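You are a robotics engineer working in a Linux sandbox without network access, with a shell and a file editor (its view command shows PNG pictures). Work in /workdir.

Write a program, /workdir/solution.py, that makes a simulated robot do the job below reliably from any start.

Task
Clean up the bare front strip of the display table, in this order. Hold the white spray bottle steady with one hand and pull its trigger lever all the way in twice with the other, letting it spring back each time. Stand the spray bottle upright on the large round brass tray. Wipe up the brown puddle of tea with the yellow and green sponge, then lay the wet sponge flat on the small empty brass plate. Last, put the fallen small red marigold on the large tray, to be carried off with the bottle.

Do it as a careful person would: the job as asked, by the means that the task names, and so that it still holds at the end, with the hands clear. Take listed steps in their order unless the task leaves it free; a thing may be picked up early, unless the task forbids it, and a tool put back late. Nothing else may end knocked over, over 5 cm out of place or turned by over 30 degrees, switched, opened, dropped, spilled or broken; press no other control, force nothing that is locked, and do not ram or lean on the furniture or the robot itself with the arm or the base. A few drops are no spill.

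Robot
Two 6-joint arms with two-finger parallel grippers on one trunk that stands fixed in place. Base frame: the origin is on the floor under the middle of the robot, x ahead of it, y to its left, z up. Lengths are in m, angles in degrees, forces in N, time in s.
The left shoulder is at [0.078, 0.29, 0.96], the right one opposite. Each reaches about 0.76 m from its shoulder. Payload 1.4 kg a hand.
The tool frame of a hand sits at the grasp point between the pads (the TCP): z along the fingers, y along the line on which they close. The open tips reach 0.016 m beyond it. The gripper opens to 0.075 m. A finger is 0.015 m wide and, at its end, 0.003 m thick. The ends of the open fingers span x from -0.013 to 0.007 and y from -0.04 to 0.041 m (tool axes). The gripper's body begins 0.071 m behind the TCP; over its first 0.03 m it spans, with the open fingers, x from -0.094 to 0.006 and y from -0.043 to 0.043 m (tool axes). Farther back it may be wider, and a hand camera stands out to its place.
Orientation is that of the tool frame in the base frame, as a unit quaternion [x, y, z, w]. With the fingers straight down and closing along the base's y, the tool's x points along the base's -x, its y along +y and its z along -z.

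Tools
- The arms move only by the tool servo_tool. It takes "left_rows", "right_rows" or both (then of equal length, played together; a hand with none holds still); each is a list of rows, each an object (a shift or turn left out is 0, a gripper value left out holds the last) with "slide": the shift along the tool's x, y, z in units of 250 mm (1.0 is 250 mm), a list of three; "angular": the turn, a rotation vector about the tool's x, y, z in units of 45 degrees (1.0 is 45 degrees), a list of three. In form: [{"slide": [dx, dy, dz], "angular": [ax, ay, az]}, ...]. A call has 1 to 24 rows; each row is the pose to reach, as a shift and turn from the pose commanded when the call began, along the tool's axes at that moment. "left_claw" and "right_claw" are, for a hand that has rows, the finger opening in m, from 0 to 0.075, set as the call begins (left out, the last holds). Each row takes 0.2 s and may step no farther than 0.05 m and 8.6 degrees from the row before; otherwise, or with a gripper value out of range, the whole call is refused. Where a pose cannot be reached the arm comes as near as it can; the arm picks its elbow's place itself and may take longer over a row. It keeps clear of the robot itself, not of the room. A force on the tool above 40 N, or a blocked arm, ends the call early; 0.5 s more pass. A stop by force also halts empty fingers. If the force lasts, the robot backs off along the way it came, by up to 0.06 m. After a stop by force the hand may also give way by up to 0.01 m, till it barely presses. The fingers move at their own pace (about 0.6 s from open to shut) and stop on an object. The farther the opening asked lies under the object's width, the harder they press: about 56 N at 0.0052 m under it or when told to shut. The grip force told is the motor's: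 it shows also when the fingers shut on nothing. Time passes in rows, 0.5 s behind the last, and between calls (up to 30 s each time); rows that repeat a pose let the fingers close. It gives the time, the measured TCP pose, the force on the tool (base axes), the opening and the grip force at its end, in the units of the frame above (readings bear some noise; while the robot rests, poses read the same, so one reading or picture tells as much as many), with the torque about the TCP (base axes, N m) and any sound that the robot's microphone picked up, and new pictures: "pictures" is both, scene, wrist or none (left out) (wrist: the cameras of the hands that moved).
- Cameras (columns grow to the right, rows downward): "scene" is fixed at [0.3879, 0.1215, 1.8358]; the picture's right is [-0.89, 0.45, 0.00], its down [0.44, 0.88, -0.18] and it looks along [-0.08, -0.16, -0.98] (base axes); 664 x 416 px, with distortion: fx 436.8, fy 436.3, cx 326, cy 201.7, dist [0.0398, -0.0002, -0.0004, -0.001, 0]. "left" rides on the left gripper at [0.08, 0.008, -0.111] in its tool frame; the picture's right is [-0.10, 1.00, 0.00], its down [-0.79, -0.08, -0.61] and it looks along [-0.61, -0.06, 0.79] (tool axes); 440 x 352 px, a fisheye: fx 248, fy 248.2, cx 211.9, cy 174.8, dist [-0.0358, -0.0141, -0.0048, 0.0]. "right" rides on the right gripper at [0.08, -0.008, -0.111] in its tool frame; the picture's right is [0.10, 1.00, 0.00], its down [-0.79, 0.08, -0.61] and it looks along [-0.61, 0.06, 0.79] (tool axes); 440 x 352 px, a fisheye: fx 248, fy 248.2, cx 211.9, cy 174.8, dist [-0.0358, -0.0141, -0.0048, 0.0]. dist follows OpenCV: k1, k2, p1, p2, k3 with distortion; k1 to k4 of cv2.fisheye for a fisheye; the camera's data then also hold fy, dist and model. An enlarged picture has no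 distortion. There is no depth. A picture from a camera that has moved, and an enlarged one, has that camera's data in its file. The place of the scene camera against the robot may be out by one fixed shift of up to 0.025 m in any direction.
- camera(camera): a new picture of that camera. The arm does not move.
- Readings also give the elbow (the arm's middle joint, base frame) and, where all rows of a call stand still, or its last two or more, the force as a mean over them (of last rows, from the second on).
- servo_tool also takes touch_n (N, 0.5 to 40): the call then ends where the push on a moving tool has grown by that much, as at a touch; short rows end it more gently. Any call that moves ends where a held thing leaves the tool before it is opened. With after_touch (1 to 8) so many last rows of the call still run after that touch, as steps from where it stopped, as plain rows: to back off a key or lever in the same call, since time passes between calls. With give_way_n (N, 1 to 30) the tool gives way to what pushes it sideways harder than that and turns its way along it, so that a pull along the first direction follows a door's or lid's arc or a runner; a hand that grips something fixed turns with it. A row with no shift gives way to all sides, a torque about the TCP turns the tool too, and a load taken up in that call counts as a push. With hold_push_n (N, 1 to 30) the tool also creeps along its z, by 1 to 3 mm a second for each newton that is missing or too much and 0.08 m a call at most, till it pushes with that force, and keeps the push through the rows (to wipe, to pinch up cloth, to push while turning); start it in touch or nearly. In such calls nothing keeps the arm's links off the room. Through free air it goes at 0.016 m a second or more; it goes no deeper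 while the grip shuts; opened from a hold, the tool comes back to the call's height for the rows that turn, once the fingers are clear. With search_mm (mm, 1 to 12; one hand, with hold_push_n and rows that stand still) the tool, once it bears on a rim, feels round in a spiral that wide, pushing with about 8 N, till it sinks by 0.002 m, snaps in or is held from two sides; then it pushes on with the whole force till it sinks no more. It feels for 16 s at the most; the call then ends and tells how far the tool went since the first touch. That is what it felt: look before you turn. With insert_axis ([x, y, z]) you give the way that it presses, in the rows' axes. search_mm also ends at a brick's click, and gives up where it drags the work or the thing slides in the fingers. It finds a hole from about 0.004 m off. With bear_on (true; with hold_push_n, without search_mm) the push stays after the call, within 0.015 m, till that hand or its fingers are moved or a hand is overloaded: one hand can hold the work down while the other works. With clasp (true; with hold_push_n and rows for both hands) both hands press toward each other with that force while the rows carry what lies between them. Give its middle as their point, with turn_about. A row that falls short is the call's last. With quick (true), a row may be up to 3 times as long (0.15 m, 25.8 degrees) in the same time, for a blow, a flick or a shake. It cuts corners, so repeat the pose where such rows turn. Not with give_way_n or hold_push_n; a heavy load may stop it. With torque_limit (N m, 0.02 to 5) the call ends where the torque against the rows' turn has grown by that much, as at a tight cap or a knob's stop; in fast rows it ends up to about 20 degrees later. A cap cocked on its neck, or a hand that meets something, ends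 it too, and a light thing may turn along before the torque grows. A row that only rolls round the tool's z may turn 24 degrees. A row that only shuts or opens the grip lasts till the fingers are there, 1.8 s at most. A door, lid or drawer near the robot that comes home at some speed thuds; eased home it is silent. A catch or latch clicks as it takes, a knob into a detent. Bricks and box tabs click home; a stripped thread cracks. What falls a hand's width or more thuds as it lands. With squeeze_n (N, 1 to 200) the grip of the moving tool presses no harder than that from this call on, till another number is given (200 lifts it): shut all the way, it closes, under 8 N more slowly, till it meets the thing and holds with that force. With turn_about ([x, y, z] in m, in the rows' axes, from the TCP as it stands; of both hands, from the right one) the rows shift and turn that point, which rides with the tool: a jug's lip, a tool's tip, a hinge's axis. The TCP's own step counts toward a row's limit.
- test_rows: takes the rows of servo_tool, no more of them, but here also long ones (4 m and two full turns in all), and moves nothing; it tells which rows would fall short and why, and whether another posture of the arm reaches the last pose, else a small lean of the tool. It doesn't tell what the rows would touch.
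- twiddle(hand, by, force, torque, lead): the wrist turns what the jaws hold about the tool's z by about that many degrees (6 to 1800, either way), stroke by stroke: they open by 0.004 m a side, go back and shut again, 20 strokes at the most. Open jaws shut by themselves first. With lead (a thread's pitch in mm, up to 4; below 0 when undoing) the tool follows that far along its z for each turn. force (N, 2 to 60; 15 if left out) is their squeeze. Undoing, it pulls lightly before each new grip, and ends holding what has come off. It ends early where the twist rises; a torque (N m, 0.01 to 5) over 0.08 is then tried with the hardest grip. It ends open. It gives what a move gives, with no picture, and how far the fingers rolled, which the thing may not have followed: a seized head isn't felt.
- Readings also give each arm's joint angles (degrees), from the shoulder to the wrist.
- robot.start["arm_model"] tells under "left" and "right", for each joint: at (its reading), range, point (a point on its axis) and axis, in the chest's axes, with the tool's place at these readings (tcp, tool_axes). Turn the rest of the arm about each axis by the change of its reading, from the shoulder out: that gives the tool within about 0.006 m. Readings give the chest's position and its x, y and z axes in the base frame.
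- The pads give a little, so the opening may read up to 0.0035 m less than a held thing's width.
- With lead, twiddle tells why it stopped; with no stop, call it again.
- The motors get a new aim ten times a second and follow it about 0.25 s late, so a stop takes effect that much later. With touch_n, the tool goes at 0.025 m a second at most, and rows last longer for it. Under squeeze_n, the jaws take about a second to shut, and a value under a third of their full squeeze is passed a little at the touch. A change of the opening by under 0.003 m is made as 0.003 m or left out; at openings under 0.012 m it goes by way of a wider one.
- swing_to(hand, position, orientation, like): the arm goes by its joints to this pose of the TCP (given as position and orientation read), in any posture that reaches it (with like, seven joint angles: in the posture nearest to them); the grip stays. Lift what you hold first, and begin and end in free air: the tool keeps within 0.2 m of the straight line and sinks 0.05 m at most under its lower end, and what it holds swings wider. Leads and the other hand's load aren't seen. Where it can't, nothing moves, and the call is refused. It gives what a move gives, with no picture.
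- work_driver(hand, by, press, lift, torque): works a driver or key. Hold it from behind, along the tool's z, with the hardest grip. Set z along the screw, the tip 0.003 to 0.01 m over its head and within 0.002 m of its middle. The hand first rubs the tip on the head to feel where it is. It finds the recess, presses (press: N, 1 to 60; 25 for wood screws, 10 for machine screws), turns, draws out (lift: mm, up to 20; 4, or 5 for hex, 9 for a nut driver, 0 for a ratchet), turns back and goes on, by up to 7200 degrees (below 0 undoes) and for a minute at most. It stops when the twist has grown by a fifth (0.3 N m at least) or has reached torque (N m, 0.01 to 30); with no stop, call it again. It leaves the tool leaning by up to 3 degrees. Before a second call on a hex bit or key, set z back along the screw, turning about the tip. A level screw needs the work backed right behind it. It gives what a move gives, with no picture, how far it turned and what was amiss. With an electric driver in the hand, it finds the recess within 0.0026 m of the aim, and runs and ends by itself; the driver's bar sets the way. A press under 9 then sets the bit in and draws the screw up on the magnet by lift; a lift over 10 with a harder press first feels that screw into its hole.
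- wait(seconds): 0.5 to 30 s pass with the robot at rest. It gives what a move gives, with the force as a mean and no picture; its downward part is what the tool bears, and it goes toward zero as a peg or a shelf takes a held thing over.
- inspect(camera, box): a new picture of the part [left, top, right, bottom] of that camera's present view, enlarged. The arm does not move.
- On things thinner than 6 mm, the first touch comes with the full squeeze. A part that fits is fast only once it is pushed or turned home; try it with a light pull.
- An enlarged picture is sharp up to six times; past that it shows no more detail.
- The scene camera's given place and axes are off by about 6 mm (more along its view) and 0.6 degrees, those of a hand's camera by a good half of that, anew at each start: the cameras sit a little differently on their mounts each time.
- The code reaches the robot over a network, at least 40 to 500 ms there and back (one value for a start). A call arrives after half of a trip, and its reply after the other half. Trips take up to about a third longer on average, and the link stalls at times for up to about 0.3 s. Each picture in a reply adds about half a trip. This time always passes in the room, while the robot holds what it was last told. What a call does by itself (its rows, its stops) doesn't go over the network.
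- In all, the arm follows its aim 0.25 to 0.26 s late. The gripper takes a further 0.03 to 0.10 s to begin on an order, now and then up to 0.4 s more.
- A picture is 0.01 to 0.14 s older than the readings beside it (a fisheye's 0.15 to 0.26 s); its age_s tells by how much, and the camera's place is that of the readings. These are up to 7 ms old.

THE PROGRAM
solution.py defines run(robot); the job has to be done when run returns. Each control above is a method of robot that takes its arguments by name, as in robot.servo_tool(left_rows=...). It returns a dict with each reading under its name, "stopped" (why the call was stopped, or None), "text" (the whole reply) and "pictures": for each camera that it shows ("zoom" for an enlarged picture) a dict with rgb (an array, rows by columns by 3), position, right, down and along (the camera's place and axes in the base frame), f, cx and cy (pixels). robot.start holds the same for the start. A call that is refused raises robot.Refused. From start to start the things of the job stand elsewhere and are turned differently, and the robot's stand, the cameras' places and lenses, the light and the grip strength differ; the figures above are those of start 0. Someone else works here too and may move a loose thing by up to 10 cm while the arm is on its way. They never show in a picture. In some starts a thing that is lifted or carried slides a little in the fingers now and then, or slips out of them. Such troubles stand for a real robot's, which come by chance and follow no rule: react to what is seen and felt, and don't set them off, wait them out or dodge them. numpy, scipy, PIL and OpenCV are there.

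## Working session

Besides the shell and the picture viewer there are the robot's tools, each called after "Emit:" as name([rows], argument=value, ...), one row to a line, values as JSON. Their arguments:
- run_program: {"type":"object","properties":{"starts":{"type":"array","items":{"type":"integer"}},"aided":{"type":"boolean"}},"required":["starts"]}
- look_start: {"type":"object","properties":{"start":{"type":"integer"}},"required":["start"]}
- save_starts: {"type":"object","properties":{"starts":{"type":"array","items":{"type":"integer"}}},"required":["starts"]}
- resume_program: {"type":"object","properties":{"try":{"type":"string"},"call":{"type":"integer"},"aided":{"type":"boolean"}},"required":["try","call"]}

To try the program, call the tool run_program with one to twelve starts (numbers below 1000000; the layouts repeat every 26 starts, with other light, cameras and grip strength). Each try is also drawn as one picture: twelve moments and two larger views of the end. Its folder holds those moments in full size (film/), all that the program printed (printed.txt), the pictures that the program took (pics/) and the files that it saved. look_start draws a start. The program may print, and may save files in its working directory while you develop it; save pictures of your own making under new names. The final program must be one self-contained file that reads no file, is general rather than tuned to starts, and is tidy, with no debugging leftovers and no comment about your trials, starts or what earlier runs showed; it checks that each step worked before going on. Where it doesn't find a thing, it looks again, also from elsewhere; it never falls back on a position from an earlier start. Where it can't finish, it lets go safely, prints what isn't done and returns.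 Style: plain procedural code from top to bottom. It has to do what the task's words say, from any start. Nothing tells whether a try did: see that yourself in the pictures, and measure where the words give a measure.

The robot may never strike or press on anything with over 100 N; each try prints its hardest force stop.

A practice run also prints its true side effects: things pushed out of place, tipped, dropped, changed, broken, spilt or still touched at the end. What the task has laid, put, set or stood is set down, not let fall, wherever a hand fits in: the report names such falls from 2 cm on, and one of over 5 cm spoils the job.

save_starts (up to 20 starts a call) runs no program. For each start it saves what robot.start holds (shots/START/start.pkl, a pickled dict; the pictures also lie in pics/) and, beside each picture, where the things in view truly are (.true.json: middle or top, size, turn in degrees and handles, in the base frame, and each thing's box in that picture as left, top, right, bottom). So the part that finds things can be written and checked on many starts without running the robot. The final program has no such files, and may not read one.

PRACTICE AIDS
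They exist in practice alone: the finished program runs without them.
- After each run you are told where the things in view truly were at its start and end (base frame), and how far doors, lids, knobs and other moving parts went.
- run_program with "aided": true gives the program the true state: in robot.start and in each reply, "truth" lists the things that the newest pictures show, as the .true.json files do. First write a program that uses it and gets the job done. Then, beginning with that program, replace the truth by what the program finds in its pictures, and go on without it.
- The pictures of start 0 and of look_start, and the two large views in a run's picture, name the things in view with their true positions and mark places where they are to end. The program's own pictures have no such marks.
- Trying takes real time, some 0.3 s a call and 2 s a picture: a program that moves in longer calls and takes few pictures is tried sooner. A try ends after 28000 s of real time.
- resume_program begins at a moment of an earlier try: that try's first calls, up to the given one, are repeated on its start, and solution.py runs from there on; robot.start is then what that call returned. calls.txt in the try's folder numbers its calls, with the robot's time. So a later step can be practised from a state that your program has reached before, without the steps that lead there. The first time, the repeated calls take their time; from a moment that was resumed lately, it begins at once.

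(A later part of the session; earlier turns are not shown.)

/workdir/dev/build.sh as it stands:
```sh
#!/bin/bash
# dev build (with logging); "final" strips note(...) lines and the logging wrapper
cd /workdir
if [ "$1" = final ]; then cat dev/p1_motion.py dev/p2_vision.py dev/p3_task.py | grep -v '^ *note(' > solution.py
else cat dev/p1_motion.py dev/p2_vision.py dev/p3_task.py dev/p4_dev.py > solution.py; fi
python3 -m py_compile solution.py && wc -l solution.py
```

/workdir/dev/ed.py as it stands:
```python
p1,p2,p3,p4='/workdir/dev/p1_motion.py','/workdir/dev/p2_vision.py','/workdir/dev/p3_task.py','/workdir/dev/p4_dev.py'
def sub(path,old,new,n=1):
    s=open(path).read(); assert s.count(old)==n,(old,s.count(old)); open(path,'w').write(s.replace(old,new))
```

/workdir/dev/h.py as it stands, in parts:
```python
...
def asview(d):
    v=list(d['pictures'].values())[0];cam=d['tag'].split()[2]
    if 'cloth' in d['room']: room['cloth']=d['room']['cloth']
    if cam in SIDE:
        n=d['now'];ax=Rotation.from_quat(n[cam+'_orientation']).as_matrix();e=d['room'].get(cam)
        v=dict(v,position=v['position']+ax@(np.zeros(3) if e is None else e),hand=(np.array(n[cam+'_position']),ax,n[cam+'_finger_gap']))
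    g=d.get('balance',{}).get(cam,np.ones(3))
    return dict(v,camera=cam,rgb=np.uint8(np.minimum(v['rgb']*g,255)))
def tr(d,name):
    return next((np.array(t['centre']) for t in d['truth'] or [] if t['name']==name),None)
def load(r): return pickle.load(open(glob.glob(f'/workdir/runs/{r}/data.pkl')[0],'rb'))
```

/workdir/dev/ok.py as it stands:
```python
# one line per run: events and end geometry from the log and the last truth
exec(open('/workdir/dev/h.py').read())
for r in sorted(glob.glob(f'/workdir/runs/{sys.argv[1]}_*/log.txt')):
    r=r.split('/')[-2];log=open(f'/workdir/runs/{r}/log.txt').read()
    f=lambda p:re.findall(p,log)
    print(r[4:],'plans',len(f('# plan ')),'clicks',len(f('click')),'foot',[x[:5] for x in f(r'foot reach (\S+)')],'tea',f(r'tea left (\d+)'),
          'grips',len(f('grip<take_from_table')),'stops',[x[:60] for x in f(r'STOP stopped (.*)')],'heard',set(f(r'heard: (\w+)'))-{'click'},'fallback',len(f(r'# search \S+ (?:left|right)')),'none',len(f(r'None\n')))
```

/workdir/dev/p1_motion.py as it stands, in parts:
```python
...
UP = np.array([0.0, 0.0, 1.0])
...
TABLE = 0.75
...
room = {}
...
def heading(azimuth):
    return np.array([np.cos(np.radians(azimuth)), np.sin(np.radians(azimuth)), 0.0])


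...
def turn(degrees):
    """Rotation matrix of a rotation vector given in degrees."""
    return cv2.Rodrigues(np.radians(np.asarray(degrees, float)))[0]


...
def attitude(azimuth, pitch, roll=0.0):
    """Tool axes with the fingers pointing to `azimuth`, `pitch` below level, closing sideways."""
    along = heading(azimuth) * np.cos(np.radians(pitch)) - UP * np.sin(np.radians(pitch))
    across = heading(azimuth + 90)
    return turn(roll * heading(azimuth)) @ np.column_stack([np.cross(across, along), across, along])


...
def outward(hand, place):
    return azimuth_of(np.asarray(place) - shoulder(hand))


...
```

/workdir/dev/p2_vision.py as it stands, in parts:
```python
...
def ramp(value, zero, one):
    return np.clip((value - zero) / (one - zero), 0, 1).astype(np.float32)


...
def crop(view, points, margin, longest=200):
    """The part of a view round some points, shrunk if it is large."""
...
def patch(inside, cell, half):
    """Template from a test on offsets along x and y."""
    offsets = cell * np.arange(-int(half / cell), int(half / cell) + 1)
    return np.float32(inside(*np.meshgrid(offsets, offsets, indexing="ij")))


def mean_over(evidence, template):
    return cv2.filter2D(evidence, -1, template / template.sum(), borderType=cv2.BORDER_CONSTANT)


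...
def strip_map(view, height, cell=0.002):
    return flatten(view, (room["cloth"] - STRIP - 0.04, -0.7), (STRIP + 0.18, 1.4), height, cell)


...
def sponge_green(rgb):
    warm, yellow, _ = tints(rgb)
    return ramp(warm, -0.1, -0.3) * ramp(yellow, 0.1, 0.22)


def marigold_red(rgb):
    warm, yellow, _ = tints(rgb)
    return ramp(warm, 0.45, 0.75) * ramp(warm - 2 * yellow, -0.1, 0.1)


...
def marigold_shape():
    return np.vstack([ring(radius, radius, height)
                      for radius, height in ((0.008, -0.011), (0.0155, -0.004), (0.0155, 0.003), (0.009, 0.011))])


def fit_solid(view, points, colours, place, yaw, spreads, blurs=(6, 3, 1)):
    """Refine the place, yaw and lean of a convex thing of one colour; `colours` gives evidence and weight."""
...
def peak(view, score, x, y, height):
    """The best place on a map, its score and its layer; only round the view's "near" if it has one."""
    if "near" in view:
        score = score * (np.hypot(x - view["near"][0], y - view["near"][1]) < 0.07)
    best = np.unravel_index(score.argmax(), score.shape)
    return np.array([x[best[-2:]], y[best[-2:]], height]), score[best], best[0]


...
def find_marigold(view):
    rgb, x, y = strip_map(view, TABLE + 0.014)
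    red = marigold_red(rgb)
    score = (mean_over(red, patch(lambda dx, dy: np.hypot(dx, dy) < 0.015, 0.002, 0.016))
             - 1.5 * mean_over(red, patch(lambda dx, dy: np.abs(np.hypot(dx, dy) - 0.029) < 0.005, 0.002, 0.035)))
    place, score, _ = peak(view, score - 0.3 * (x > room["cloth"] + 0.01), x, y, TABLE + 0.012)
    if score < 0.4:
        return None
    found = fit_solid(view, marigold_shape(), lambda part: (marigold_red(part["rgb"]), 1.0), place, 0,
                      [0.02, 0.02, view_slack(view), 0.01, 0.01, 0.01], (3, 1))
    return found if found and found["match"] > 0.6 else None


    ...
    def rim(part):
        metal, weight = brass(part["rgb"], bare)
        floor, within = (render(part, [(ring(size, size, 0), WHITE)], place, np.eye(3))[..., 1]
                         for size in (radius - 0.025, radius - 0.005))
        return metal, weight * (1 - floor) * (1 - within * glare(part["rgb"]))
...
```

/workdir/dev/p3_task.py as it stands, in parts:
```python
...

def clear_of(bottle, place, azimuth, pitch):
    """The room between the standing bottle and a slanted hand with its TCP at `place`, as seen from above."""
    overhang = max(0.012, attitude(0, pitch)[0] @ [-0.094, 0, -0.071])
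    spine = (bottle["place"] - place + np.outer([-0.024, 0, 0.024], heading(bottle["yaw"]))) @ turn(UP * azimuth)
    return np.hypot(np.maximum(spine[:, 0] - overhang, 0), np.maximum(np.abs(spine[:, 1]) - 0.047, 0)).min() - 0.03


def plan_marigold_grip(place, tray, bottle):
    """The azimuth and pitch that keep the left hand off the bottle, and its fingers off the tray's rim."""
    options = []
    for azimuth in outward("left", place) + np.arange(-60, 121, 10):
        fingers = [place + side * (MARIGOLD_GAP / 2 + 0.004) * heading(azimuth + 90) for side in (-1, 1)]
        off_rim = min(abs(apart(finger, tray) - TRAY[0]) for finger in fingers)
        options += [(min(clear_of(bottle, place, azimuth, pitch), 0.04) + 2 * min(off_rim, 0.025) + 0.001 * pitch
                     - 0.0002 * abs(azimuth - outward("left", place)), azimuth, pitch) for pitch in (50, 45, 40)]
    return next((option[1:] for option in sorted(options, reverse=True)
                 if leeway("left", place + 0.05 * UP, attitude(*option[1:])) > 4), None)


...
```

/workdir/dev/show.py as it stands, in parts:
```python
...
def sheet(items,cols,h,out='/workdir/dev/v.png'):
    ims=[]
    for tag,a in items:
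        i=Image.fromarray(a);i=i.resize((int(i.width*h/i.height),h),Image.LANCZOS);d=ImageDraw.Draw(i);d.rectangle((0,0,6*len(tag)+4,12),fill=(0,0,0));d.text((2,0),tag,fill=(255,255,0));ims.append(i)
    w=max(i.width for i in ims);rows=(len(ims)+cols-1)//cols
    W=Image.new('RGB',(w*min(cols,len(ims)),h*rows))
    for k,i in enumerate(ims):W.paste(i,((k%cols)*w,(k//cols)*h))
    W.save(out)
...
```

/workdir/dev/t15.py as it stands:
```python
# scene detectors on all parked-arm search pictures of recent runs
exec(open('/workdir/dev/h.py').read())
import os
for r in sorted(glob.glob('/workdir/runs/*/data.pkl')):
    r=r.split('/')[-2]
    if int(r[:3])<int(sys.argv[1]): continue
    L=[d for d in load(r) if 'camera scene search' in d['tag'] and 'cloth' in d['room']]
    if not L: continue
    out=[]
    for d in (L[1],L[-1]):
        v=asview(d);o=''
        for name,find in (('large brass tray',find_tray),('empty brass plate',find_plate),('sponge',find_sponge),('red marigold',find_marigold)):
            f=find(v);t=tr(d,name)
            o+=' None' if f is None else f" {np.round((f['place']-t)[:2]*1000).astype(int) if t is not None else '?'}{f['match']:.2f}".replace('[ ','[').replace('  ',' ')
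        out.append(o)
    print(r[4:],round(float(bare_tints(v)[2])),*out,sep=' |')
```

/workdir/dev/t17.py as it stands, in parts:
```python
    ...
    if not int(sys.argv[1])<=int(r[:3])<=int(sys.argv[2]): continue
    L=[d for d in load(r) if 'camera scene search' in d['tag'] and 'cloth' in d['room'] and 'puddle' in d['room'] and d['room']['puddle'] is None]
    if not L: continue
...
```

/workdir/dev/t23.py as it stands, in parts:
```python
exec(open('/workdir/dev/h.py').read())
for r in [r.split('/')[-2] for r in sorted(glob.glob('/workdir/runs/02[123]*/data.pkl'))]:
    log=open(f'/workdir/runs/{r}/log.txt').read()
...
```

```bash
cd /workdir && python3 - <<'EOF'
exec(open('/workdir/dev/ed.py').read())
sub(p2,'return ramp(warm, -0.1, -0.3) * ramp(yellow, 0.1, 0.22)','return ramp(warm, -0.07, -0.2) * ramp(yellow, 0.08, 0.17)')
sub(p3,'''def clear_of(bottle, place, azimuth, pitch):
    """The room between the standing bottle and a slanted hand with its TCP at `place`, as seen from above."""
    overhang = max(0.012, attitude(0, pitch)[0] @ [-0.094, 0, -0.071])
    spine = (bottle["place"] - place + np.outer([-0.024, 0, 0.024], heading(bottle["yaw"]))) @ turn(UP * azimuth)
    return np.hypot(np.maximum(spine[:, 0] - overhang, 0), np.maximum(np.abs(spine[:, 1]) - 0.047, 0)).min() - 0.03
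''','''def overhang(pitch):
    """How far a slanted hand stands out ahead of its TCP."""
    return max(0.012, 0.094 * np.sin(np.radians(pitch)) - 0.071 * np.cos(np.radians(pitch)))


def clear_of(bottle, place, azimuth, pitch):
    """The room between the standing bottle and a slanted hand with its TCP at `place`, as seen from above."""
    spine = (bottle["place"] - place + np.outer([-0.024, 0, 0.024], heading(bottle["yaw"]))) @ turn(UP * azimuth)
    return np.linalg.norm(np.maximum([spine[:, 0] - overhang(pitch), np.abs(spine[:, 1]) - 0.047], 0), axis=0).min() - 0.03
''')
sub(p3,'''    """The azimuth and pitch that keep the left hand off the bottle, and its fingers off the tray's rim."""''','''    """The azimuth and pitch that keep the left hand off the bottle and the display, and its fingers off the tray's rim."""''')
sub(p3,'''        options += [(min(clear_of(bottle, place, azimuth, pitch), 0.04) + 2 * min(off_rim, 0.025) + 0.001 * pitch
                     - 0.0002 * abs(azimuth - outward("left", place)), azimuth, pitch) for pitch in (50, 45, 40)]
''','''        for pitch in (50, 45, 40):
            off_cloth = room["cloth"] - place[0] - np.abs(heading(azimuth)) @ [overhang(pitch), 0.045, 0]
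            options.append((min(clear_of(bottle, place, azimuth, pitch), 0.04) + 2 * min(off_rim, 0.025) + min(off_cloth, -0.01)
                            + 0.001 * pitch - 0.0002 * abs(azimuth - outward("left", place)), azimuth, pitch))
''')
EOF
time python3 dev/t11.py; python3 dev/t15.py 22
```

```text
['spray bottle', 'spray bottle trigger', 'large brass tray', 'sponge', 'empty brass plate', 'red marigold', 'clay dancer figurine', 'yellow sari doll']
0  no marigold | 1  true [0.43 0.94] | 5  no marigold | 13  true [0.49 0.94] | 38  no plate 

0  no marigold | 1  true [0.42 0.96] | 5  no marigold | 13  true [0.47 0.96] | 38  no plate 

0  no marigold | 1  true [0.43 0.93] | 5  no marigold | 38  no plate 

start114 |217 | [-15 11]0.90 [-15  8]0.94 [-15  8]0.93 [-14  9]0.81 | [-15 11]0.87 [-15  8]0.91 [-15  5]0.92 [-16 10]0.63
start115 |213 | [18 0]0.89 [22 -11]0.92 [21 -9]0.96 [21 -4]0.84 | [17 1]0.89 [22 -12]0.86 [22 -17]0.93 [17 3]0.79
start116 |242 | [2 0]0.81 [ 2 -12]0.92 [1 -9]0.95 [6 -7]0.80 | [2 0]0.79 [ 2 -12]0.85 [ 5 -16]0.92 None
start117 |239 | [14 12]0.78 [18 -1]0.92 [17 1]0.96 [23 4]0.86 | [13 12]0.70 [18 -1]0.84 [20 -4]0.96 [19 11]0.71
start118 |236 | [-2 -1]0.91 [0 -5]0.90 [-1 -2]0.92 [0 0]0.75 | [-2 0]0.85 [0 -5]0.90 [0 -5]0.91 [-3 2]0.65
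start119 |226 | [4 6]0.88 [5 -1]0.93 [4 1]0.92 [7 3]0.72 | [4 7]0.85 [5 -1]0.91 [7 -4]0.87 None
start120 |213 | [5 15]0.86 [7 6]0.93 [6 7]0.96 [9 11]0.85 | [5 14]0.81 [7 6]0.90 [7 4]0.95 [6 16]0.63
start121 |226 | [-2 13]0.89 [3 7]0.93 [1 7]0.95 [2 9]0.81 | [-1 13]0.84 [3 7]0.90 [4 3]0.93 [-1 9]0.69
start115 |213 | [18 0]0.89 [22 -11]0.92 [20 -9]0.96 [21 -4]0.84 | [18 0]0.83 [22 -12]0.85 [22 -17]0.93 [13 0]0.81
start122 |247 | [-9 7]0.75 [-4 -1]0.92 [-7 -1]0.96 [-4 3]0.90 | [-9 7]0.71 [-4 -2]0.85 [-4 -7]0.96 [-9 5]0.75
start123 |225 | [-5 17]0.89 [-7 8]0.93 [-8 9]0.94 [-5 10]0.83 | [-5 17]0.86 [-7 8]0.86 [-6 4]0.93 [-6 13]0.71
start124 |241 | [6 40]0.88 [5 27]0.81 [4 32]0.96 [8 38]0.80 | [5 38]0.82 [5 27]0.76 [7 27]0.91 [7 46]0.72
start125 |214 | [-3 -2]0.80 [2 -4]0.94 [0 -5]0.94 [0 -2]0.81 | [-3 -1]0.76 [0 -5]0.93 [2 -6]0.92 [-1 -1]0.64
start126 |245 | [5 11]0.87 [4 2]0.81 [3 6]0.96 [7 8]0.82 | [5 10]0.82 [5 3]0.80 [7 2]0.90 [6 13]0.66
start127 |212 | [ 0 -10]0.78 [-2 -17]0.93 [-1 -14]0.96 [ 4 -14]0.87 | [ 0 -11]0.72 [-2 -17]0.89 [ 0 -19]0.96 None
start128 |235 | [1 7]0.76 [0 5]0.92 [2 5]0.92 [4 5]0.79 | [2 7]0.75 [1 5]0.91 [2 3]0.90 None
start129 |240 | [13 4]0.89 [15 -5]0.93 [11 -1]0.96 [15 1]0.85 | [13 5]0.84 [15 -6]0.88 [15 -8]0.95 [12 4]0.70
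real	1m20.318s
user	2m31.052s
sys	0m2.745s
```

```bash
cd /workdir && cat > dev/t24.py <<'EOF'
exec(open('/workdir/dev/h.py').read())
items=[]
for r in [r.split('/')[-2] for r in sorted(glob.glob('/workdir/runs/02[123]*/data.pkl'))]:
    D=load(r);d=[d for d in D if 'camera scene search' in d['tag']][-1];v=asview(d);t=tr(d,'red marigold')
    rgb,x,y=strip_map(v,TABLE+.014);red=marigold_red(rgb)
    score=(mean_over(red,patch(lambda dx,dy:np.hypot(dx,dy)<.015,.002,.016))-1.5*mean_over(red,patch(lambda dx,dy:np.abs(np.hypot(dx,dy)-.029)<.005,.002,.035)))-.3*(x>room['cloth']+.01)
    p,s,_=peak(v,score,x,y,TABLE+.012)
    f=fit_solid(v,marigold_shape(),lambda part:(marigold_red(part['rgb']),1.),p,0,[.02,.02,1e-4,.01,.01,.01],(3,1))
    s2=(score*(np.hypot(x-p[0],y-p[1])>.04)).max()
    print(r[9:],f"{s:.2f} {f['match']:.2f} next {s2:.2f}",'' if t is not None and np.linalg.norm((p-t)[:2])<.05 else 'WRONG',end=' | ')
    if s<.62: items.append((r[9:],cv2.resize(crop(v,p[None],40,400)['rgb'],None,fx=3,fy=3)))
sheet(items,8,200)
EOF
python3 dev/t24.py
```

```text
106 0.71 0.53 next 0.01  | 109 0.52 0.39 next 0.00  | 111 0.70 0.50 next 0.00  | 112 0.91 0.71 next 0.01  | 113 0.95 0.78 next 0.00  | 14 0.93 0.73 next 0.02  | 114 0.84 0.63 next 0.00  | 115 0.97 0.79 next 0.02  | 116 0.22 0.16 next 0.01  | 117 0.90 0.71 next 0.00  | 118 0.93 0.65 next 0.01  | 119 0.77 0.55 next 0.01  | 120 0.84 0.63 next 0.00  | 121 0.91 0.69 next 0.02  | 115 0.99 0.81 next 0.02  | 122 0.94 0.75 next 0.01  | 123 0.91 0.71 next 0.09  | 124 0.99 0.72 next 0.00  | 125 0.87 0.64 next 0.00  | 126 0.93 0.66 next 0.00  | 127 0.31 0.23 next 0.00  | 128 0.59 0.44 next 0.01  | 129 0.89 0.70 next 0.00  | 
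```

View /workdir/dev/v.png

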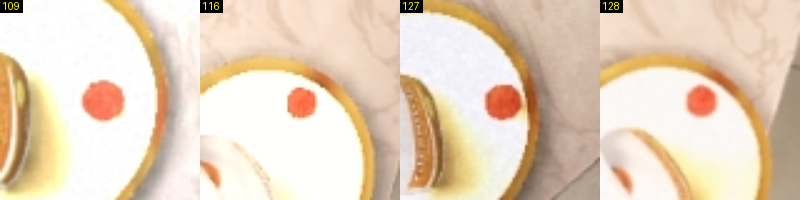

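```bash
cd /workdir && python3 - <<'EOF'
exec(open('/workdir/dev/ed.py').read())
sub(p2,'return ramp(warm, 0.45, 0.75) * ramp(warm - 2 * yellow, -0.1, 0.1)','return ramp(warm, 0.38, 0.6) * ramp(warm - 2 * yellow, -0.1, 0.1)')
sub(p2,'''    if score < 0.4:
        return None
    found = fit_solid(view, marigold_shape()''','''    if score < 0.35:
        return None
    found = fit_solid(view, marigold_shape()''')
sub(p2,'''(3, 1))
    return found if found and found["match"] > 0.6 else None''','''(3, 1))
    return found if found and found["match"] > (0.6 if "hand" in view else 0.4) else None''')
EOF
python3 dev/t24.py; echo; cat > dev/t25.py <<'EOF'
exec(open('/workdir/dev/h.py').read())
for hand,find in (('left',find_marigold),('right',find_sponge)):
  for r in [r.split('/')[-2] for r in sorted(glob.glob('/workdir/runs/02[123]*/data.pkl'))]:
    log=open(f'/workdir/runs/{r}/log.txt').read()
    F=re.findall(r'(\d+) look<take_from_table camera '+hand+r'.*\n +# near \{place=\[(.*?)\]',log)
    n,p=F[-1];p=np.array(p.split(),float)
    v=asview([d for d in load(r) if d['tag'].startswith(n+' ')][0]);f=find(dict(v,near=p))
    print(r[9:],f and ','.join(f'{x:.0f}' for x in (f['place']-p)*1000)+f" {f['match']:.2f}",end=' | ')
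  print()
EOF
python3 dev/t25.py
```

```text
106 0.74 0.56 next 0.04  | 109 0.79 0.60 next 0.00  | 111 0.76 0.55 next 0.00  | 112 0.93 0.73 next 0.03  | 113 0.96 0.79 next 0.00  | 14 0.95 0.75 next 0.05  | 114 0.87 0.65 next 0.00  | 115 0.99 0.81 next 0.05  | 116 0.28 0.20 next 0.02  | 117 0.96 0.78 next 0.03  | 118 0.93 0.66 next 0.04  | 119 0.80 0.57 next 0.05  | 120 0.88 0.67 next 0.00  | 121 0.91 0.69 next 0.06  | 115 1.00 0.82 next 0.05  | 122 0.96 0.76 next 0.03  | 123 0.92 0.72 next 0.22  | 124 0.99 0.73 next 0.01  | 125 0.92 0.70 next 0.00  | 126 0.95 0.68 next 0.01  | 127 0.34 0.26 next 0.00  | 128 0.73 0.55 next 0.04  | 129 0.92 0.72 next 0.00  | 
106 -2,1,1 0.87 | 109 -2,1,1 0.87 | 111 -2,1,1 0.91 | 112 -2,1,1 0.87 | 113 -1,1,1 0.89 | 14 -3,0,2 0.88 | 114 -1,1,1 0.90 | 115 -2,1,2 0.92 | 116 -2,1,1 0.87 | 117 -2,1,1 0.90 | 118 -1,-1,1 0.87 | 119 -2,1,2 0.90 | 120 -1,1,1 0.87 | 121 -2,1,1 0.88 | 115 -3,1,2 0.92 | 122 -2,1,1 0.88 | 123 -1,1,1 0.91 | 124 -1,1,1 0.90 | 125 -4,0,2 0.87 | 126 -2,1,1 0.89 | 127 -2,1,1 0.87 | 128 -1,1,1 0.85 | 129 -2,1,1 0.89 | 
106 0,-1,3 0.98 | 109 -0,-1,1 0.98 | 111 -1,-1,1 0.98 | 112 -1,-0,2 0.98 | 113 -0,-0,5 0.97 | 14 -1,0,1 0.98 | 114 -1,-0,1 0.98 | 115 -1,-0,1 0.98 | 116 -0,-1,2 0.98 | 117 -1,0,1 0.98 | 118 -1,0,1 0.98 | 119 0,-1,1 0.98 | 120 -0,-1,2 0.98 | 121 -1,1,1 0.98 | 115 -1,-0,1 0.98 | 122 -1,-1,2 0.98 | 123 -1,0,1 0.98 | 124 -1,1,4 0.98 | 125 -0,1,3 0.98 | 126 -1,0,2 0.98 | 127 0,-1,1 0.98 | 128 -1,1,11 0.92 | 129 -1,0,2 0.98 | 
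```

```bash
cd /workdir && python3 - <<'EOF'
exec(open('/workdir/dev/ed.py').read())
sub(p2,'ramp(warm - 2 * yellow, -0.1, 0.1)','ramp(warm - 1.5 * yellow, -0.02, 0.14)')
sub(p2,'ramp(warm, 0.38, 0.6)','ramp(warm, 0.42, 0.66)')
EOF
python3 dev/t24.py; echo; python3 dev/t25.py | head -1; dev/build.sh; cp solution.py dev/sol_dev_a.py
```

```text
106 0.94 0.72 next 0.19  | 109 0.73 0.56 next 0.01  | 111 0.92 0.65 next 0.00  | 112 0.97 0.79 next 0.07  | 113 0.99 0.83 next 0.00  | 14 0.96 0.78 next 0.08  | 114 0.92 0.69 next 0.00  | 115 0.99 0.83 next 0.15  | 116 0.67 0.49 next 0.36  | 117 0.95 0.77 next 0.02  | 118 0.98 0.74 next 0.07  | 119 0.88 0.64 next 0.05  | 120 0.94 0.72 next 0.00  | 121 0.97 0.76 next 0.10  | 115 1.00 0.86 next 0.15  | 122 0.99 0.81 next 0.08  | 123 0.96 0.78 next 0.15  | 124 1.00 0.80 next 0.00  | 125 0.94 0.72 next 0.01  | 126 0.98 0.73 next 0.01  | 127 0.82 0.62 next 0.01  | 128 0.76 0.57 next 0.21  | 129 0.95 0.77 next 0.00  | 
106 -1,1,1 0.88 | 109 -1,1,1 0.88 | 111 -1,0,1 0.92 | 112 -1,0,0 0.87 | 113 -1,1,1 0.90 | 14 -0,0,0 0.89 | 114 -0,0,0 0.90 | 115 -1,0,1 0.92 | 116 -1,1,1 0.87 | 117 -1,1,1 0.90 | 118 -1,-1,1 0.88 | 119 -2,1,1 0.90 | 120 -1,1,1 0.88 | 121 -1,0,1 0.88 | 115 -1,1,1 0.92 | 122 -2,1,1 0.88 | 123 -1,0,0 0.91 | 124 -1,1,1 0.90 | 125 -1,0,1 0.88 | 126 -1,1,1 0.90 | 127 -2,1,1 0.87 | 128 -1,0,0 0.86 | 129 -1,1,1 0.89 | 
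1360 solution.pyTraceback (most recent call last):
  File "/workdir/dev/t24.py", line 12, in <module>
    sheet(items,8,200)
    ~~~~~^^^^^^^^^^^^^
  File "/workdir/dev/show.py", line 7, in sheet
    w=max(i.width for i in ims);rows=(len(ims)+cols-1)//cols
ValueError: max() iterable argument is empty
```

Emit:
run_program(starts=[115,130,131,132,133,134,135,136,137,138], aided=true)

```text
start 115: the program ran to its end; ended at 194 s after 167 calls; force stops 0; side effects: none; picture: runs/024_start115/film.png
truly, at the start (base frame, m): spray bottle middle [0.583, -0.057, 0.885], turned -178.0 degrees; spray bottle trigger middle [0.62, -0.055, 0.975], turned to -0.0 degrees (shut 0.0, open 20.0); large brass tray middle [0.494, 0.349, 0.76], turned -172.0 degrees; sponge middle [0.455, -0.109, 0.766]; empty brass plate middle [0.478, -0.334, 0.758], turned 114.0 degrees; red marigold middle [0.537, 0.125, 0.762], turned 38.0 degrees
truly, at the end (base frame, m): spray bottle middle [0.495, 0.329, 0.889], turned 158.0 degrees; spray bottle trigger middle [0.529, 0.315, 0.979], turned to -0.0 degrees (shut 0.0, open 20.0); large brass tray middle [0.495, 0.35, 0.76], turned -172.0 degrees; sponge middle [0.481, -0.336, 0.77]; empty brass plate middle [0.478, -0.334, 0.758], turned 114.0 degrees; red marigold middle [0.517, 0.423, 0.766], turned 48.0 degrees
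truly, parts that move: spray bottle trigger turns from 0 (shut) to 20 (open) degrees: -0 at the start, -0 to 20 on the way, -0 at the end; rose-frocked doll rider turns from -70 (shut) to 70 (open) degrees: -0 at the start, -0 to -0 on the way, -0 at the end; blue-frocked doll rider turns from -70 (shut) to 70 (open) degrees: -0 at the start, -0 to -0 on the way, -0 at the end; canopy tassel turns from -60 (shut) to 60 (open) degrees: 0 at the start, 0 to 0 on the way, 0 at the end; canopy tassel turns from -60 (shut) to 60 (open) degrees: 0 at the start, 0 to 0 on the way, 0 at the end; swing switch turns from 0 (shut) to 24 (open) degrees: -0 at the start, -0 to -0 on the way, -0 at the end; umbrella ride canopy turns from 0 (shut) to 360 (open) degrees: -0 at the start, -0 to -0 on the way, -0 at the end; blonde doll's right arm turns from 0 (shut) to 130 (open) degrees: 61.5 at the start, 61.5 to 61.5 on the way, 61.5 at the end
The whole job is done.

start 130: the program ran to its end; ended at 306 s after 180 calls; force stops 0; side effects: none; picture: runs/024_start130/film.png
truly, at the start (base frame, m): spray bottle middle [0.498, -0.168, 0.885], turned -98.0 degrees; spray bottle trigger middle [0.503, -0.131, 0.975], turned to -0.0 degrees (shut 0.0, open 20.0); large brass tray middle [0.441, 0.246, 0.76], turned 166.0 degrees; sponge middle [0.392, -0.143, 0.766]; empty brass plate middle [0.41, -0.361, 0.758], turned -59.0 degrees; red marigold middle [0.413, 0.058, 0.762], turned -113.0 degrees
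truly, at the end (base frame, m): spray bottle middle [0.44, 0.254, 0.889], turned -37.0 degrees; spray bottle trigger middle [0.41, 0.276, 0.979], turned to -0.0 degrees (shut 0.0, open 20.0); large brass tray middle [0.441, 0.246, 0.76], turned 166.0 degrees; sponge middle [0.41, -0.364, 0.77]; empty brass plate middle [0.41, -0.361, 0.758], turned -59.0 degrees; red marigold middle [0.401, 0.171, 0.766], turned -11.0 degrees
truly, parts that move: spray bottle trigger turns from 0 (shut) to 20 (open) degrees: -0 at the start, -0 to 20 on the way, -0 at the end; blue-frocked doll rider turns from -70 (shut) to 70 (open) degrees: -0 at the start, -0 to -0 on the way, -0 at the end; rose-frocked doll rider turns from -70 (shut) to 70 (open) degrees: -0 at the start, -0 to -0 on the way, -0 at the end; umbrella ride canopy turns from 0 (shut) to 360 (open) degrees: -0 at the start, -0 to -0 on the way, -0 at the end; black-hatted doll rider turns from -70 (shut) to 70 (open) degrees: 0 at the start, 0 to 0 on the way, 0 at the end; floral-frocked doll rider turns from -70 (shut) to 70 (open) degrees: -0 at the start, -0 to -0 on the way, -0 at the end; swing switch turns from 0 (shut) to 24 (open) degrees: -0 at the start, -0 to -0 on the way, -0 at the end; blonde doll's right arm turns from 0 (shut) to 130 (open) degrees: 61.5 at the start, 61.5 to 61.5 on the way, 61.5 at the end
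The whole job is done.

start 131: the program ran to its end; ended at 224 s after 165 calls; force stops 0; side effects: marigold step tipped; picture: runs/024_start131/film.png
truly, at the start (base frame, m): spray bottle middle [0.516, -0.032, 0.885], turned 122.0 degrees; spray bottle trigger middle [0.536, -0.063, 0.975], turned to -0.0 degrees (shut 0.0, open 20.0); large brass tray middle [0.445, 0.386, 0.76], turned -81.0 degrees; sponge middle [0.38, -0.042, 0.766]; empty brass plate middle [0.477, -0.212, 0.758], turned 128.0 degrees; red marigold middle [0.513, 0.09, 0.762], turned -176.0 degrees; small potted plant middle [0.647, -0.163, 0.825], turned -90.0 degrees; swing switch middle [0.674, -0.335, 0.802], turned to -0.0 degrees (shut 0.0, open 24.0); umbrella switch middle [0.674, -0.382, 0.802], turned to -0.0 degrees (shut 0.0, open 24.0); carousel switch middle [0.674, -0.429, 0.802], turned to -0.0 degrees (shut 0.0, open 24.0); lights switch middle [0.676, -0.476, 0.802], turned to 24.0 degrees (shut 0.0, open 24.0); speed dial middle [0.675, -0.543, 0.813], turned to 60.0 degrees (shut 0.0, open 120.0); clay dancer figurine middle [0.641, 0.387, 0.823], turned 2.0 degrees; yellow sari doll middle [0.666, 0.051, 0.841], turned 90.0 degrees
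truly, at the end (base frame, m): spray bottle middle [0.471, 0.371, 0.889], turned 162.0 degrees; spray bottle trigger middle [0.506, 0.36, 0.979], turned to -0.0 degrees (shut 0.0, open 20.0); large brass tray middle [0.445, 0.386, 0.76], turned -81.0 degrees; sponge middle [0.483, -0.21, 0.77]; empty brass plate middle [0.477, -0.212, 0.758], turned 128.0 degrees; red marigold middle [0.39, 0.365, 0.766], turned -15.0 degrees
truly, parts that move: spray bottle trigger turns from 0 (shut) to 20 (open) degrees: -0 at the start, -0 to 20 on the way, -0 at the end; swing switch turns from 0 (shut) to 24 (open) degrees: -0 at the start, -0 to -0 on the way, -0 at the end; umbrella switch turns from 0 (shut) to 24 (open) degrees: -0 at the start, -0 to -0 on the way, -0 at the end; carousel switch turns from 0 (shut) to 24 (open) degrees: -0 at the start, -0 to -0 on the way, -0 at the end; lights switch turns from 0 (shut) to 24 (open) degrees: 24 at the start, 24 to 24 on the way, 24 at the end; speed dial turns from 0 (shut) to 120 (open) degrees: 60 at the start, 60 to 60 on the way, 60 at the end; canopy tassel turns from -60 (shut) to 60 (open) degrees: 0 at the start, 0 to 0 on the way, 0 at the end; blue-frocked doll rider turns from -70 (shut) to 70 (open) degrees: -0 at the start, -0 to -0 on the way, -0 at the end
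Not done: putting the marigold on the tray

start 132: the program ran to its end; ended at 303 s after 249 calls; force stops 0; side effects: none; picture: runs/024_start132/film.png
truly, at the start (base frame, m): spray bottle middle [0.563, -0.09, 0.885], turned -89.0 degrees; spray bottle trigger middle [0.563, -0.053, 0.975], turned to -0.0 degrees (shut 0.0, open 20.0); large brass tray middle [0.508, 0.255, 0.76], turned -93.0 degrees; sponge middle [0.462, -0.109, 0.766]; empty brass plate middle [0.453, -0.306, 0.758], turned -73.0 degrees; red marigold middle [0.546, 0.08, 0.762], turned -132.0 degrees
truly, at the end (base frame, m): spray bottle middle [0.51, 0.271, 0.889], turned -35.0 degrees; spray bottle trigger middle [0.48, 0.292, 0.979], turned to -0.0 degrees (shut 0.0, open 20.0); large brass tray middle [0.508, 0.255, 0.76], turned -93.0 degrees; sponge middle [0.456, -0.307, 0.77]; empty brass plate middle [0.453, -0.306, 0.758], turned -73.0 degrees; red marigold middle [0.462, 0.188, 0.766], turned -58.0 degrees
truly, parts that move: spray bottle trigger turns from 0 (shut) to 20 (open) degrees: -0 at the start, -0 to 20 on the way, -0 at the end; rose-frocked doll rider turns from -70 (shut) to 70 (open) degrees: -0 at the start, -0 to -0 on the way, -0 at the end; blue-frocked doll rider turns from -70 (shut) to 70 (open) degrees: -0 at the start, -0 to -0 on the way, -0 at the end; umbrella ride canopy turns from 0 (shut) to 360 (open) degrees: -0 at the start, -0 to -0 on the way, -0 at the end; canopy tassel turns from -60 (shut) to 60 (open) degrees: 0 at the start, 0 to 0 on the way, 0 at the end; canopy tassel turns from -60 (shut) to 60 (open) degrees: 0 at the start, 0 to 0 on the way, 0 at the end; canopy tassel turns from -60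 (shut) to 60 (open) degrees: 0 at the start, 0 to 0 on the way, 0 at the end; swing switch turns from 0 (shut) to 24 (open) degrees: -0 at the start, -0 to -0 on the way, -0 at the end
The whole job is done.

start 133: the program ran to its end; ended at 196 s after 159 calls; force stops 0; side effects: none; picture: runs/024_start133/film.png
truly, at the start (base frame, m): spray bottle middle [0.518, -0.091, 0.885], turned 104.0 degrees; spray bottle trigger middle [0.526, -0.126, 0.975], turned to -0.0 degrees (shut 0.0, open 20.0); large brass tray middle [0.416, 0.31, 0.76], turned -125.0 degrees; sponge middle [0.339, -0.102, 0.766]; empty brass plate middle [0.415, -0.256, 0.758], turned -83.0 degrees; red marigold middle [0.503, 0.066, 0.762], turned -167.0 degrees
truly, at the end (base frame, m): spray bottle middle [0.412, 0.314, 0.889], turned 152.0 degrees; spray bottle trigger middle [0.445, 0.297, 0.979], turned to -0.0 degrees (shut 0.0, open 20.0); large brass tray middle [0.416, 0.31, 0.76], turned -125.0 degrees; sponge middle [0.414, -0.255, 0.77]; empty brass plate middle [0.415, -0.256, 0.758], turned -83.0 degrees; red marigold middle [0.383, 0.24, 0.766], turned -79.0 degrees
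truly, parts that move: spray bottle trigger turns from 0 (shut) to 20 (open) degrees: -0 at the start, -0 to 20 on the way, -0 at the end; blue-frocked doll rider turns from -70 (shut) to 70 (open) degrees: -0 at the start, -0 to -0 on the way, -0 at the end; rose-frocked doll rider turns from -70 (shut) to 70 (open) degrees: -0 at the start, -0 to -0 on the way, -0 at the end; umbrella ride canopy turns from 0 (shut) to 360 (open) degrees: -0 at the start, -0 to -0 on the way, -0 at the end; canopy tassel turns from -60 (shut) to 60 (open) degrees: 0 at the start, 0 to 0 on the way, 0 at the end; canopy tassel turns from -60 (shut) to 60 (open) degrees: 0 at the start, 0 to 0 on the way, 0 at the end; swing switch turns from 0 (shut) to 24 (open) degrees: -0 at the start, -0 to -0 on the way, -0 at the end; umbrella switch turns from 0 (shut) to 24 (open) degrees: -0 at the start, -0 to -0 on the way, -0 at the end
The whole job is done.

start 134: the program ran to its end; ended at 257 s after 182 calls; force stops 0; side effects: none; picture: runs/024_start134/film.png
truly, at the start (base frame, m): spray bottle middle [0.55, -0.137, 0.885], turned -90.0 degrees; spray bottle trigger middle [0.55, -0.101, 0.975], turned to -0.0 degrees (shut 0.0, open 20.0); large brass tray middle [0.464, 0.232, 0.76], turned 72.0 degrees; sponge middle [0.425, -0.141, 0.766]; empty brass plate middle [0.434, -0.304, 0.758], turned -110.0 degrees; red marigold middle [0.579, 0.015, 0.762], turned 11.0 degrees
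truly, at the end (base frame, m): spray bottle middle [0.465, 0.244, 0.889], turned -38.0 degrees; spray bottle trigger middle [0.436, 0.267, 0.979], turned to -0.0 degrees (shut 0.0, open 20.0); large brass tray middle [0.464, 0.232, 0.76], turned 72.0 degrees; sponge middle [0.439, -0.303, 0.77]; empty brass plate middle [0.434, -0.304, 0.758], turned -110.0 degrees; red marigold middle [0.414, 0.171, 0.766], turned 86.0 degrees
truly, parts that move: spray bottle trigger turns from 0 (shut) to 20 (open) degrees: -0 at the start, -0 to 20 on the way, -0 at the end; blue-frocked doll rider turns from -70 (shut) to 70 (open) degrees: -0 at the start, -0 to -0 on the way, -0 at the end; rose-frocked doll rider turns from -70 (shut) to 70 (open) degrees: -0 at the start, -0 to -0 on the way, -0 at the end; umbrella ride canopy turns from 0 (shut) to 360 (open) degrees: -0 at the start, -0 to -0 on the way, -0 at the end; canopy tassel turns from -60 (shut) to 60 (open) degrees: 0 at the start, 0 to 0 on the way, 0 at the end; canopy tassel turns from -60 (shut) to 60 (open) degrees: 0 at the start, 0 to 0 on the way, 0 at the end; canopy tassel turns from -60 (shut) to 60 (open) degrees: 0 at the start, 0 to 0 on the way, 0 at the end; swing switch turns from 0 (shut) to 24 (open) degrees: -0 at the start, -0 to -0 on the way, -0 at the end
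The whole job is done.

start 135: the program ran to its end; ended at 214 s after 171 calls; force stops 0; side effects: none; picture: runs/024_start135/film.png
truly, at the start (base frame, m): spray bottle middle [0.525, -0.03, 0.885], turned -78.0 degrees; spray bottle trigger middle [0.518, 0.006, 0.975], turned to -0.0 degrees (shut 0.0, open 20.0); large brass tray middle [0.464, 0.348, 0.76], turned 98.0 degrees; sponge middle [0.344, -0.047, 0.766]; empty brass plate middle [0.472, -0.207, 0.758], turned -112.0 degrees; red marigold middle [0.498, 0.08, 0.762], turned 121.0 degrees; clay dancer figurine middle [0.641, 0.387, 0.823], turned 2.0 degrees; carousel switch middle [0.674, -0.429, 0.802], turned to -0.0 degrees (shut 0.0, open 24.0); umbrella switch middle [0.674, -0.382, 0.802], turned to -0.0 degrees (shut 0.0, open 24.0); lights switch middle [0.675, -0.476, 0.802], turned to 24.0 degrees (shut 0.0, open 24.0); yellow sari doll middle [0.662, 0.051, 0.841], turned 90.0 degrees; swing switch middle [0.674, -0.335, 0.802], turned to -0.0 degrees (shut 0.0, open 24.0)
truly, at the end (base frame, m): spray bottle middle [0.46, 0.366, 0.889], turned -25.0 degrees; spray bottle trigger middle [0.426, 0.381, 0.979], turned to -0.0 degrees (shut 0.0, open 20.0); large brass tray middle [0.464, 0.348, 0.76], turned 98.0 degrees; sponge middle [0.478, -0.206, 0.77]; empty brass plate middle [0.472, -0.207, 0.758], turned -112.0 degrees; red marigold middle [0.436, 0.278, 0.766], turned -140.0 degrees
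truly, parts that move: spray bottle trigger turns from 0 (shut) to 20 (open) degrees: -0 at the start, -0 to 20 on the way, -0 at the end; carousel switch turns from 0 (shut) to 24 (open) degrees: -0 at the start, -0 to -0 on the way, -0 at the end; umbrella switch turns from 0 (shut) to 24 (open) degrees: -0 at the start, -0 to -0 on the way, -0 at the end; lights switch turns from 0 (shut) to 24 (open) degrees: 24 at the start, 24 to 24 on the way, 24 at the end; swing switch turns from 0 (shut) to 24 (open) degrees: -0 at the start, -0 to -0 on the way, -0 at the end; blue-frocked doll rider turns from -70 (shut) to 70 (open) degrees: -0 at the start, -0 to -0 on the way, -0 at the end; rose-frocked doll rider turns from -70 (shut) to 70 (open) degrees: -0 at the start, -0 to -0 on the way, -0 at the end; umbrella ride canopy turns from 0 (shut) to 360 (open) degrees: -0 at the start, -0 to -0 on the way, -0 at the end
The whole job is done.

start 136: the program ran to its end; ended at 234 s after 176 calls; force stops 0; side effects: none; picture: runs/024_start136/film.png
truly, at the start (base frame, m): spray bottle middle [0.473, -0.026, 0.885], turned 29.0 degrees; spray bottle trigger middle [0.441, -0.044, 0.975], turned to -0.0 degrees (shut 0.0, open 20.0); large brass tray middle [0.415, 0.302, 0.76], turned -3.0 degrees; sponge middle [0.355, -0.05, 0.766]; empty brass plate middle [0.416, -0.277, 0.758], turned 169.0 degrees; red marigold middle [0.466, 0.141, 0.762], turned -131.0 degrees; carousel switch middle [0.624, -0.429, 0.802], turned to -0.0 degrees (shut 0.0, open 24.0); umbrella switch middle [0.624, -0.382, 0.802], turned to -0.0 degrees (shut 0.0, open 24.0); lights switch middle [0.625, -0.476, 0.802], turned to 24.0 degrees (shut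 0.0, open 24.0); swing switch middle [0.624, -0.335, 0.802], turned to -0.0 degrees (shut 0.0, open 24.0); speed dial middle [0.625, -0.543, 0.813], turned to 60.0 degrees (shut 0.0, open 120.0); yellow sari doll middle [0.642, 0.018, 0.841], turned 90.0 degrees; clay dancer figurine middle [0.591, 0.387, 0.823], turned 2.0 degrees; small potted plant middle [0.623, -0.197, 0.825], turned -90.0 degrees
truly, at the end (base frame, m): spray bottle middle [0.424, 0.314, 0.889], turned -31.0 degrees; large brass tray middle [0.415, 0.302, 0.76], turned -3.0 degrees; sponge middle [0.421, -0.276, 0.77]; empty brass plate middle [0.416, -0.277, 0.758], turned 169.0 degrees; red marigold middle [0.383, 0.226, 0.766], turned -51.0 degrees
truly, parts that move: spray bottle trigger turns from 0 (shut) to 20 (open) degrees: -0 at the start, -0 to 20 on the way, -0 at the end; carousel switch turns from 0 (shut) to 24 (open) degrees: -0 at the start, -0 to -0 on the way, -0 at the end; umbrella switch turns from 0 (shut) to 24 (open) degrees: -0 at the start, -0 to -0 on the way, -0 at the end; lights switch turns from 0 (shut) to 24 (open) degrees: 24 at the start, 24 to 24 on the way, 24 at the end; swing switch turns from 0 (shut) to 24 (open) degrees: -0 at the start, -0 to -0 on the way, -0 at the end; speed dial turns from 0 (shut) to 120 (open) degrees: 60 at the start, 60 to 60 on the way, 60 at the end; canopy tassel turns from -60 (shut) to 60 (open) degrees: 0 at the start, 0 to 0 on the way, -0 at the end; rose-frocked doll rider turns from -70 (shut) to 70 (open) degrees: -0 at the start, -0 to -0 on the way, -0 at the end
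The whole job is done.

start 137: the program ran to its end; ended at 217 s after 164 calls; force stops 0; side effects: none; picture: runs/024_start137/film.png
truly, at the start (base frame, m): spray bottle middle [0.585, -0.014, 0.885], turned -160.0 degrees; spray bottle trigger middle [0.62, -0.002, 0.975], turned to -0.0 degrees (shut 0.0, open 20.0); large brass tray middle [0.489, 0.353, 0.76], turned -178.0 degrees; sponge middle [0.402, -0.05, 0.766]; empty brass plate middle [0.494, -0.235, 0.758], turned -177.0 degrees; red marigold middle [0.591, 0.116, 0.762], turned -50.0 degrees
truly, at the end (base frame, m): spray bottle middle [0.495, 0.371, 0.889], turned 157.0 degrees; spray bottle trigger middle [0.529, 0.356, 0.979], turned to -0.0 degrees (shut 0.0, open 20.0); large brass tray middle [0.489, 0.353, 0.76], turned -178.0 degrees; sponge middle [0.498, -0.233, 0.77]; empty brass plate middle [0.494, -0.235, 0.758], turned -177.0 degrees; red marigold middle [0.464, 0.289, 0.766], turned 47.0 degrees
truly, parts that move: spray bottle trigger turns from 0 (shut) to 20 (open) degrees: -0 at the start, -0 to 20 on the way, -0 at the end; swing switch turns from 0 (shut) to 24 (open) degrees: -0 at the start, -0 to -0 on the way, -0 at the end; canopy tassel turns from -60 (shut) to 60 (open) degrees: 0 at the start, 0 to 0 on the way, 0 at the end; canopy tassel turns from -60 (shut) to 60 (open) degrees: 0 at the start, 0 to 0 on the way, 0 at the end; rose-frocked doll rider turns from -70 (shut) to 70 (open) degrees: -0 at the start, -0 to -0 on the way, -0 at the end; blue-frocked doll rider turns from -70 (shut) to 70 (open) degrees: -0 at the start, -0 to -0 on the way, -0 at the end; canopy tassel turns from -60 (shut) to 60 (open) degrees: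 0 at the start, 0 to 0 on the way, 0 at the end; umbrella ride canopy turns from 0 (shut) to 360 (open) degrees: -0 at the start, -0 to -0 on the way, -0 at the end
The whole job is done.

start 138: the program ran to its end; ended at 232 s after 156 calls; force stops 0; side effects: none; picture: runs/024_start138/film.png
truly, at the start (base frame, m): spray bottle middle [0.491, -0.059, 0.885], turned -162.0 degrees; spray bottle trigger middle [0.526, -0.048, 0.975], turned to -0.0 degrees (shut 0.0, open 20.0); large brass tray middle [0.472, 0.261, 0.76], turned -86.0 degrees; sponge middle [0.344, -0.056, 0.766]; empty brass plate middle [0.368, -0.281, 0.758], turned 166.0 degrees; red marigold middle [0.552, 0.07, 0.762], turned -179.0 degrees; small potted plant middle [0.629, -0.164, 0.825], turned -90.0 degrees; yellow sari doll middle [0.648, 0.051, 0.841], turned 90.0 degrees
truly, at the end (base frame, m): spray bottle middle [0.493, 0.294, 0.889], turned 143.0 degrees; spray bottle trigger middle [0.522, 0.272, 0.979], turned to -0.0 degrees (shut 0.0, open 20.0); large brass tray middle [0.472, 0.261, 0.76], turned -86.0 degrees; sponge middle [0.37, -0.28, 0.77]; empty brass plate middle [0.368, -0.281, 0.758], turned 166.0 degrees; red marigold middle [0.453, 0.201, 0.766], turned -107.0 degrees
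truly, parts that move: spray bottle trigger turns from 0 (shut) to 20 (open) degrees: -0 at the start, -0 to 20 on the way, -0 at the end; swing switch turns from 0 (shut) to 24 (open) degrees: -0 at the start, -0 to -0 on the way, -0 at the end; umbrella switch turns from 0 (shut) to 24 (open) degrees: -0 at the start, -0 to -0 on the way, -0 at the end; canopy tassel turns from -60 (shut) to 60 (open) degrees: 0 at the start, 0 to 0 on the way, 0 at the end; rose-frocked doll rider turns from -70 (shut) to 70 (open) degrees: -0 at the start, -0 to -0 on the way, -0 at the end; blue-frocked doll rider turns from -70 (shut) to 70 (open) degrees: -0 at the start, -0 to -0 on the way, -0 at the end; blonde doll's right arm turns from 0 (shut) to 130 (open) degrees: 61.5 at the start, 61.5 to 61.5 on the way, 61.5 at the end; umbrella ride canopy turns from 0 (shut) to 360 (open) degrees: -0 at the start, -0 to -0 on the way, -0 at the end
The whole job is done.
```

```bash
cd /workdir && python3 dev/ok.py 024
```

```text
start115 plans 1 clicks 2 foot ['0.061', '0.061'] tea ['0'] grips 2 stops [] heard set() fallback 0 none 0
start130 plans 1 clicks 2 foot ['0.054', '0.054'] tea ['309', '0'] grips 2 stops [] heard set() fallback 0 none 0
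start131 plans 1 clicks 2 foot ['0.080'] tea ['88', '0'] grips 2 stops [] heard set() fallback 2 none 4
start132 plans 1 clicks 2 foot ['0.076', '0.075'] tea ['0'] grips 2 stops [] heard set() fallback 5 none 10
start133 plans 1 clicks 2 foot ['0.060', '0.060'] tea ['0'] grips 2 stops [] heard set() fallback 0 none 0
start134 plans 1 clicks 2 foot ['0.057', '0.057'] tea ['0'] grips 2 stops [] heard set() fallback 0 none 0
start135 plans 1 clicks 2 foot ['0.061', '0.061'] tea ['0'] grips 2 stops [] heard set() fallback 0 none 1
start136 plans 1 clicks 2 foot ['0.059', '0.058'] tea ['18', '0'] grips 2 stops [] heard set() fallback 0 none 0
start137 plans 1 clicks 2 foot ['0.062', '0.062'] tea ['0'] grips 2 stops ['in row 3 (right hand): the held thing left the tool; the com'] heard set() fallback 0 none 3
start138 plans 1 clicks 2 foot ['0.081', '0.081'] tea ['0'] grips 2 stops ['in row 2 (right hand): the held thing left the tool; the com'] heard set() fallback 0 none 0
```

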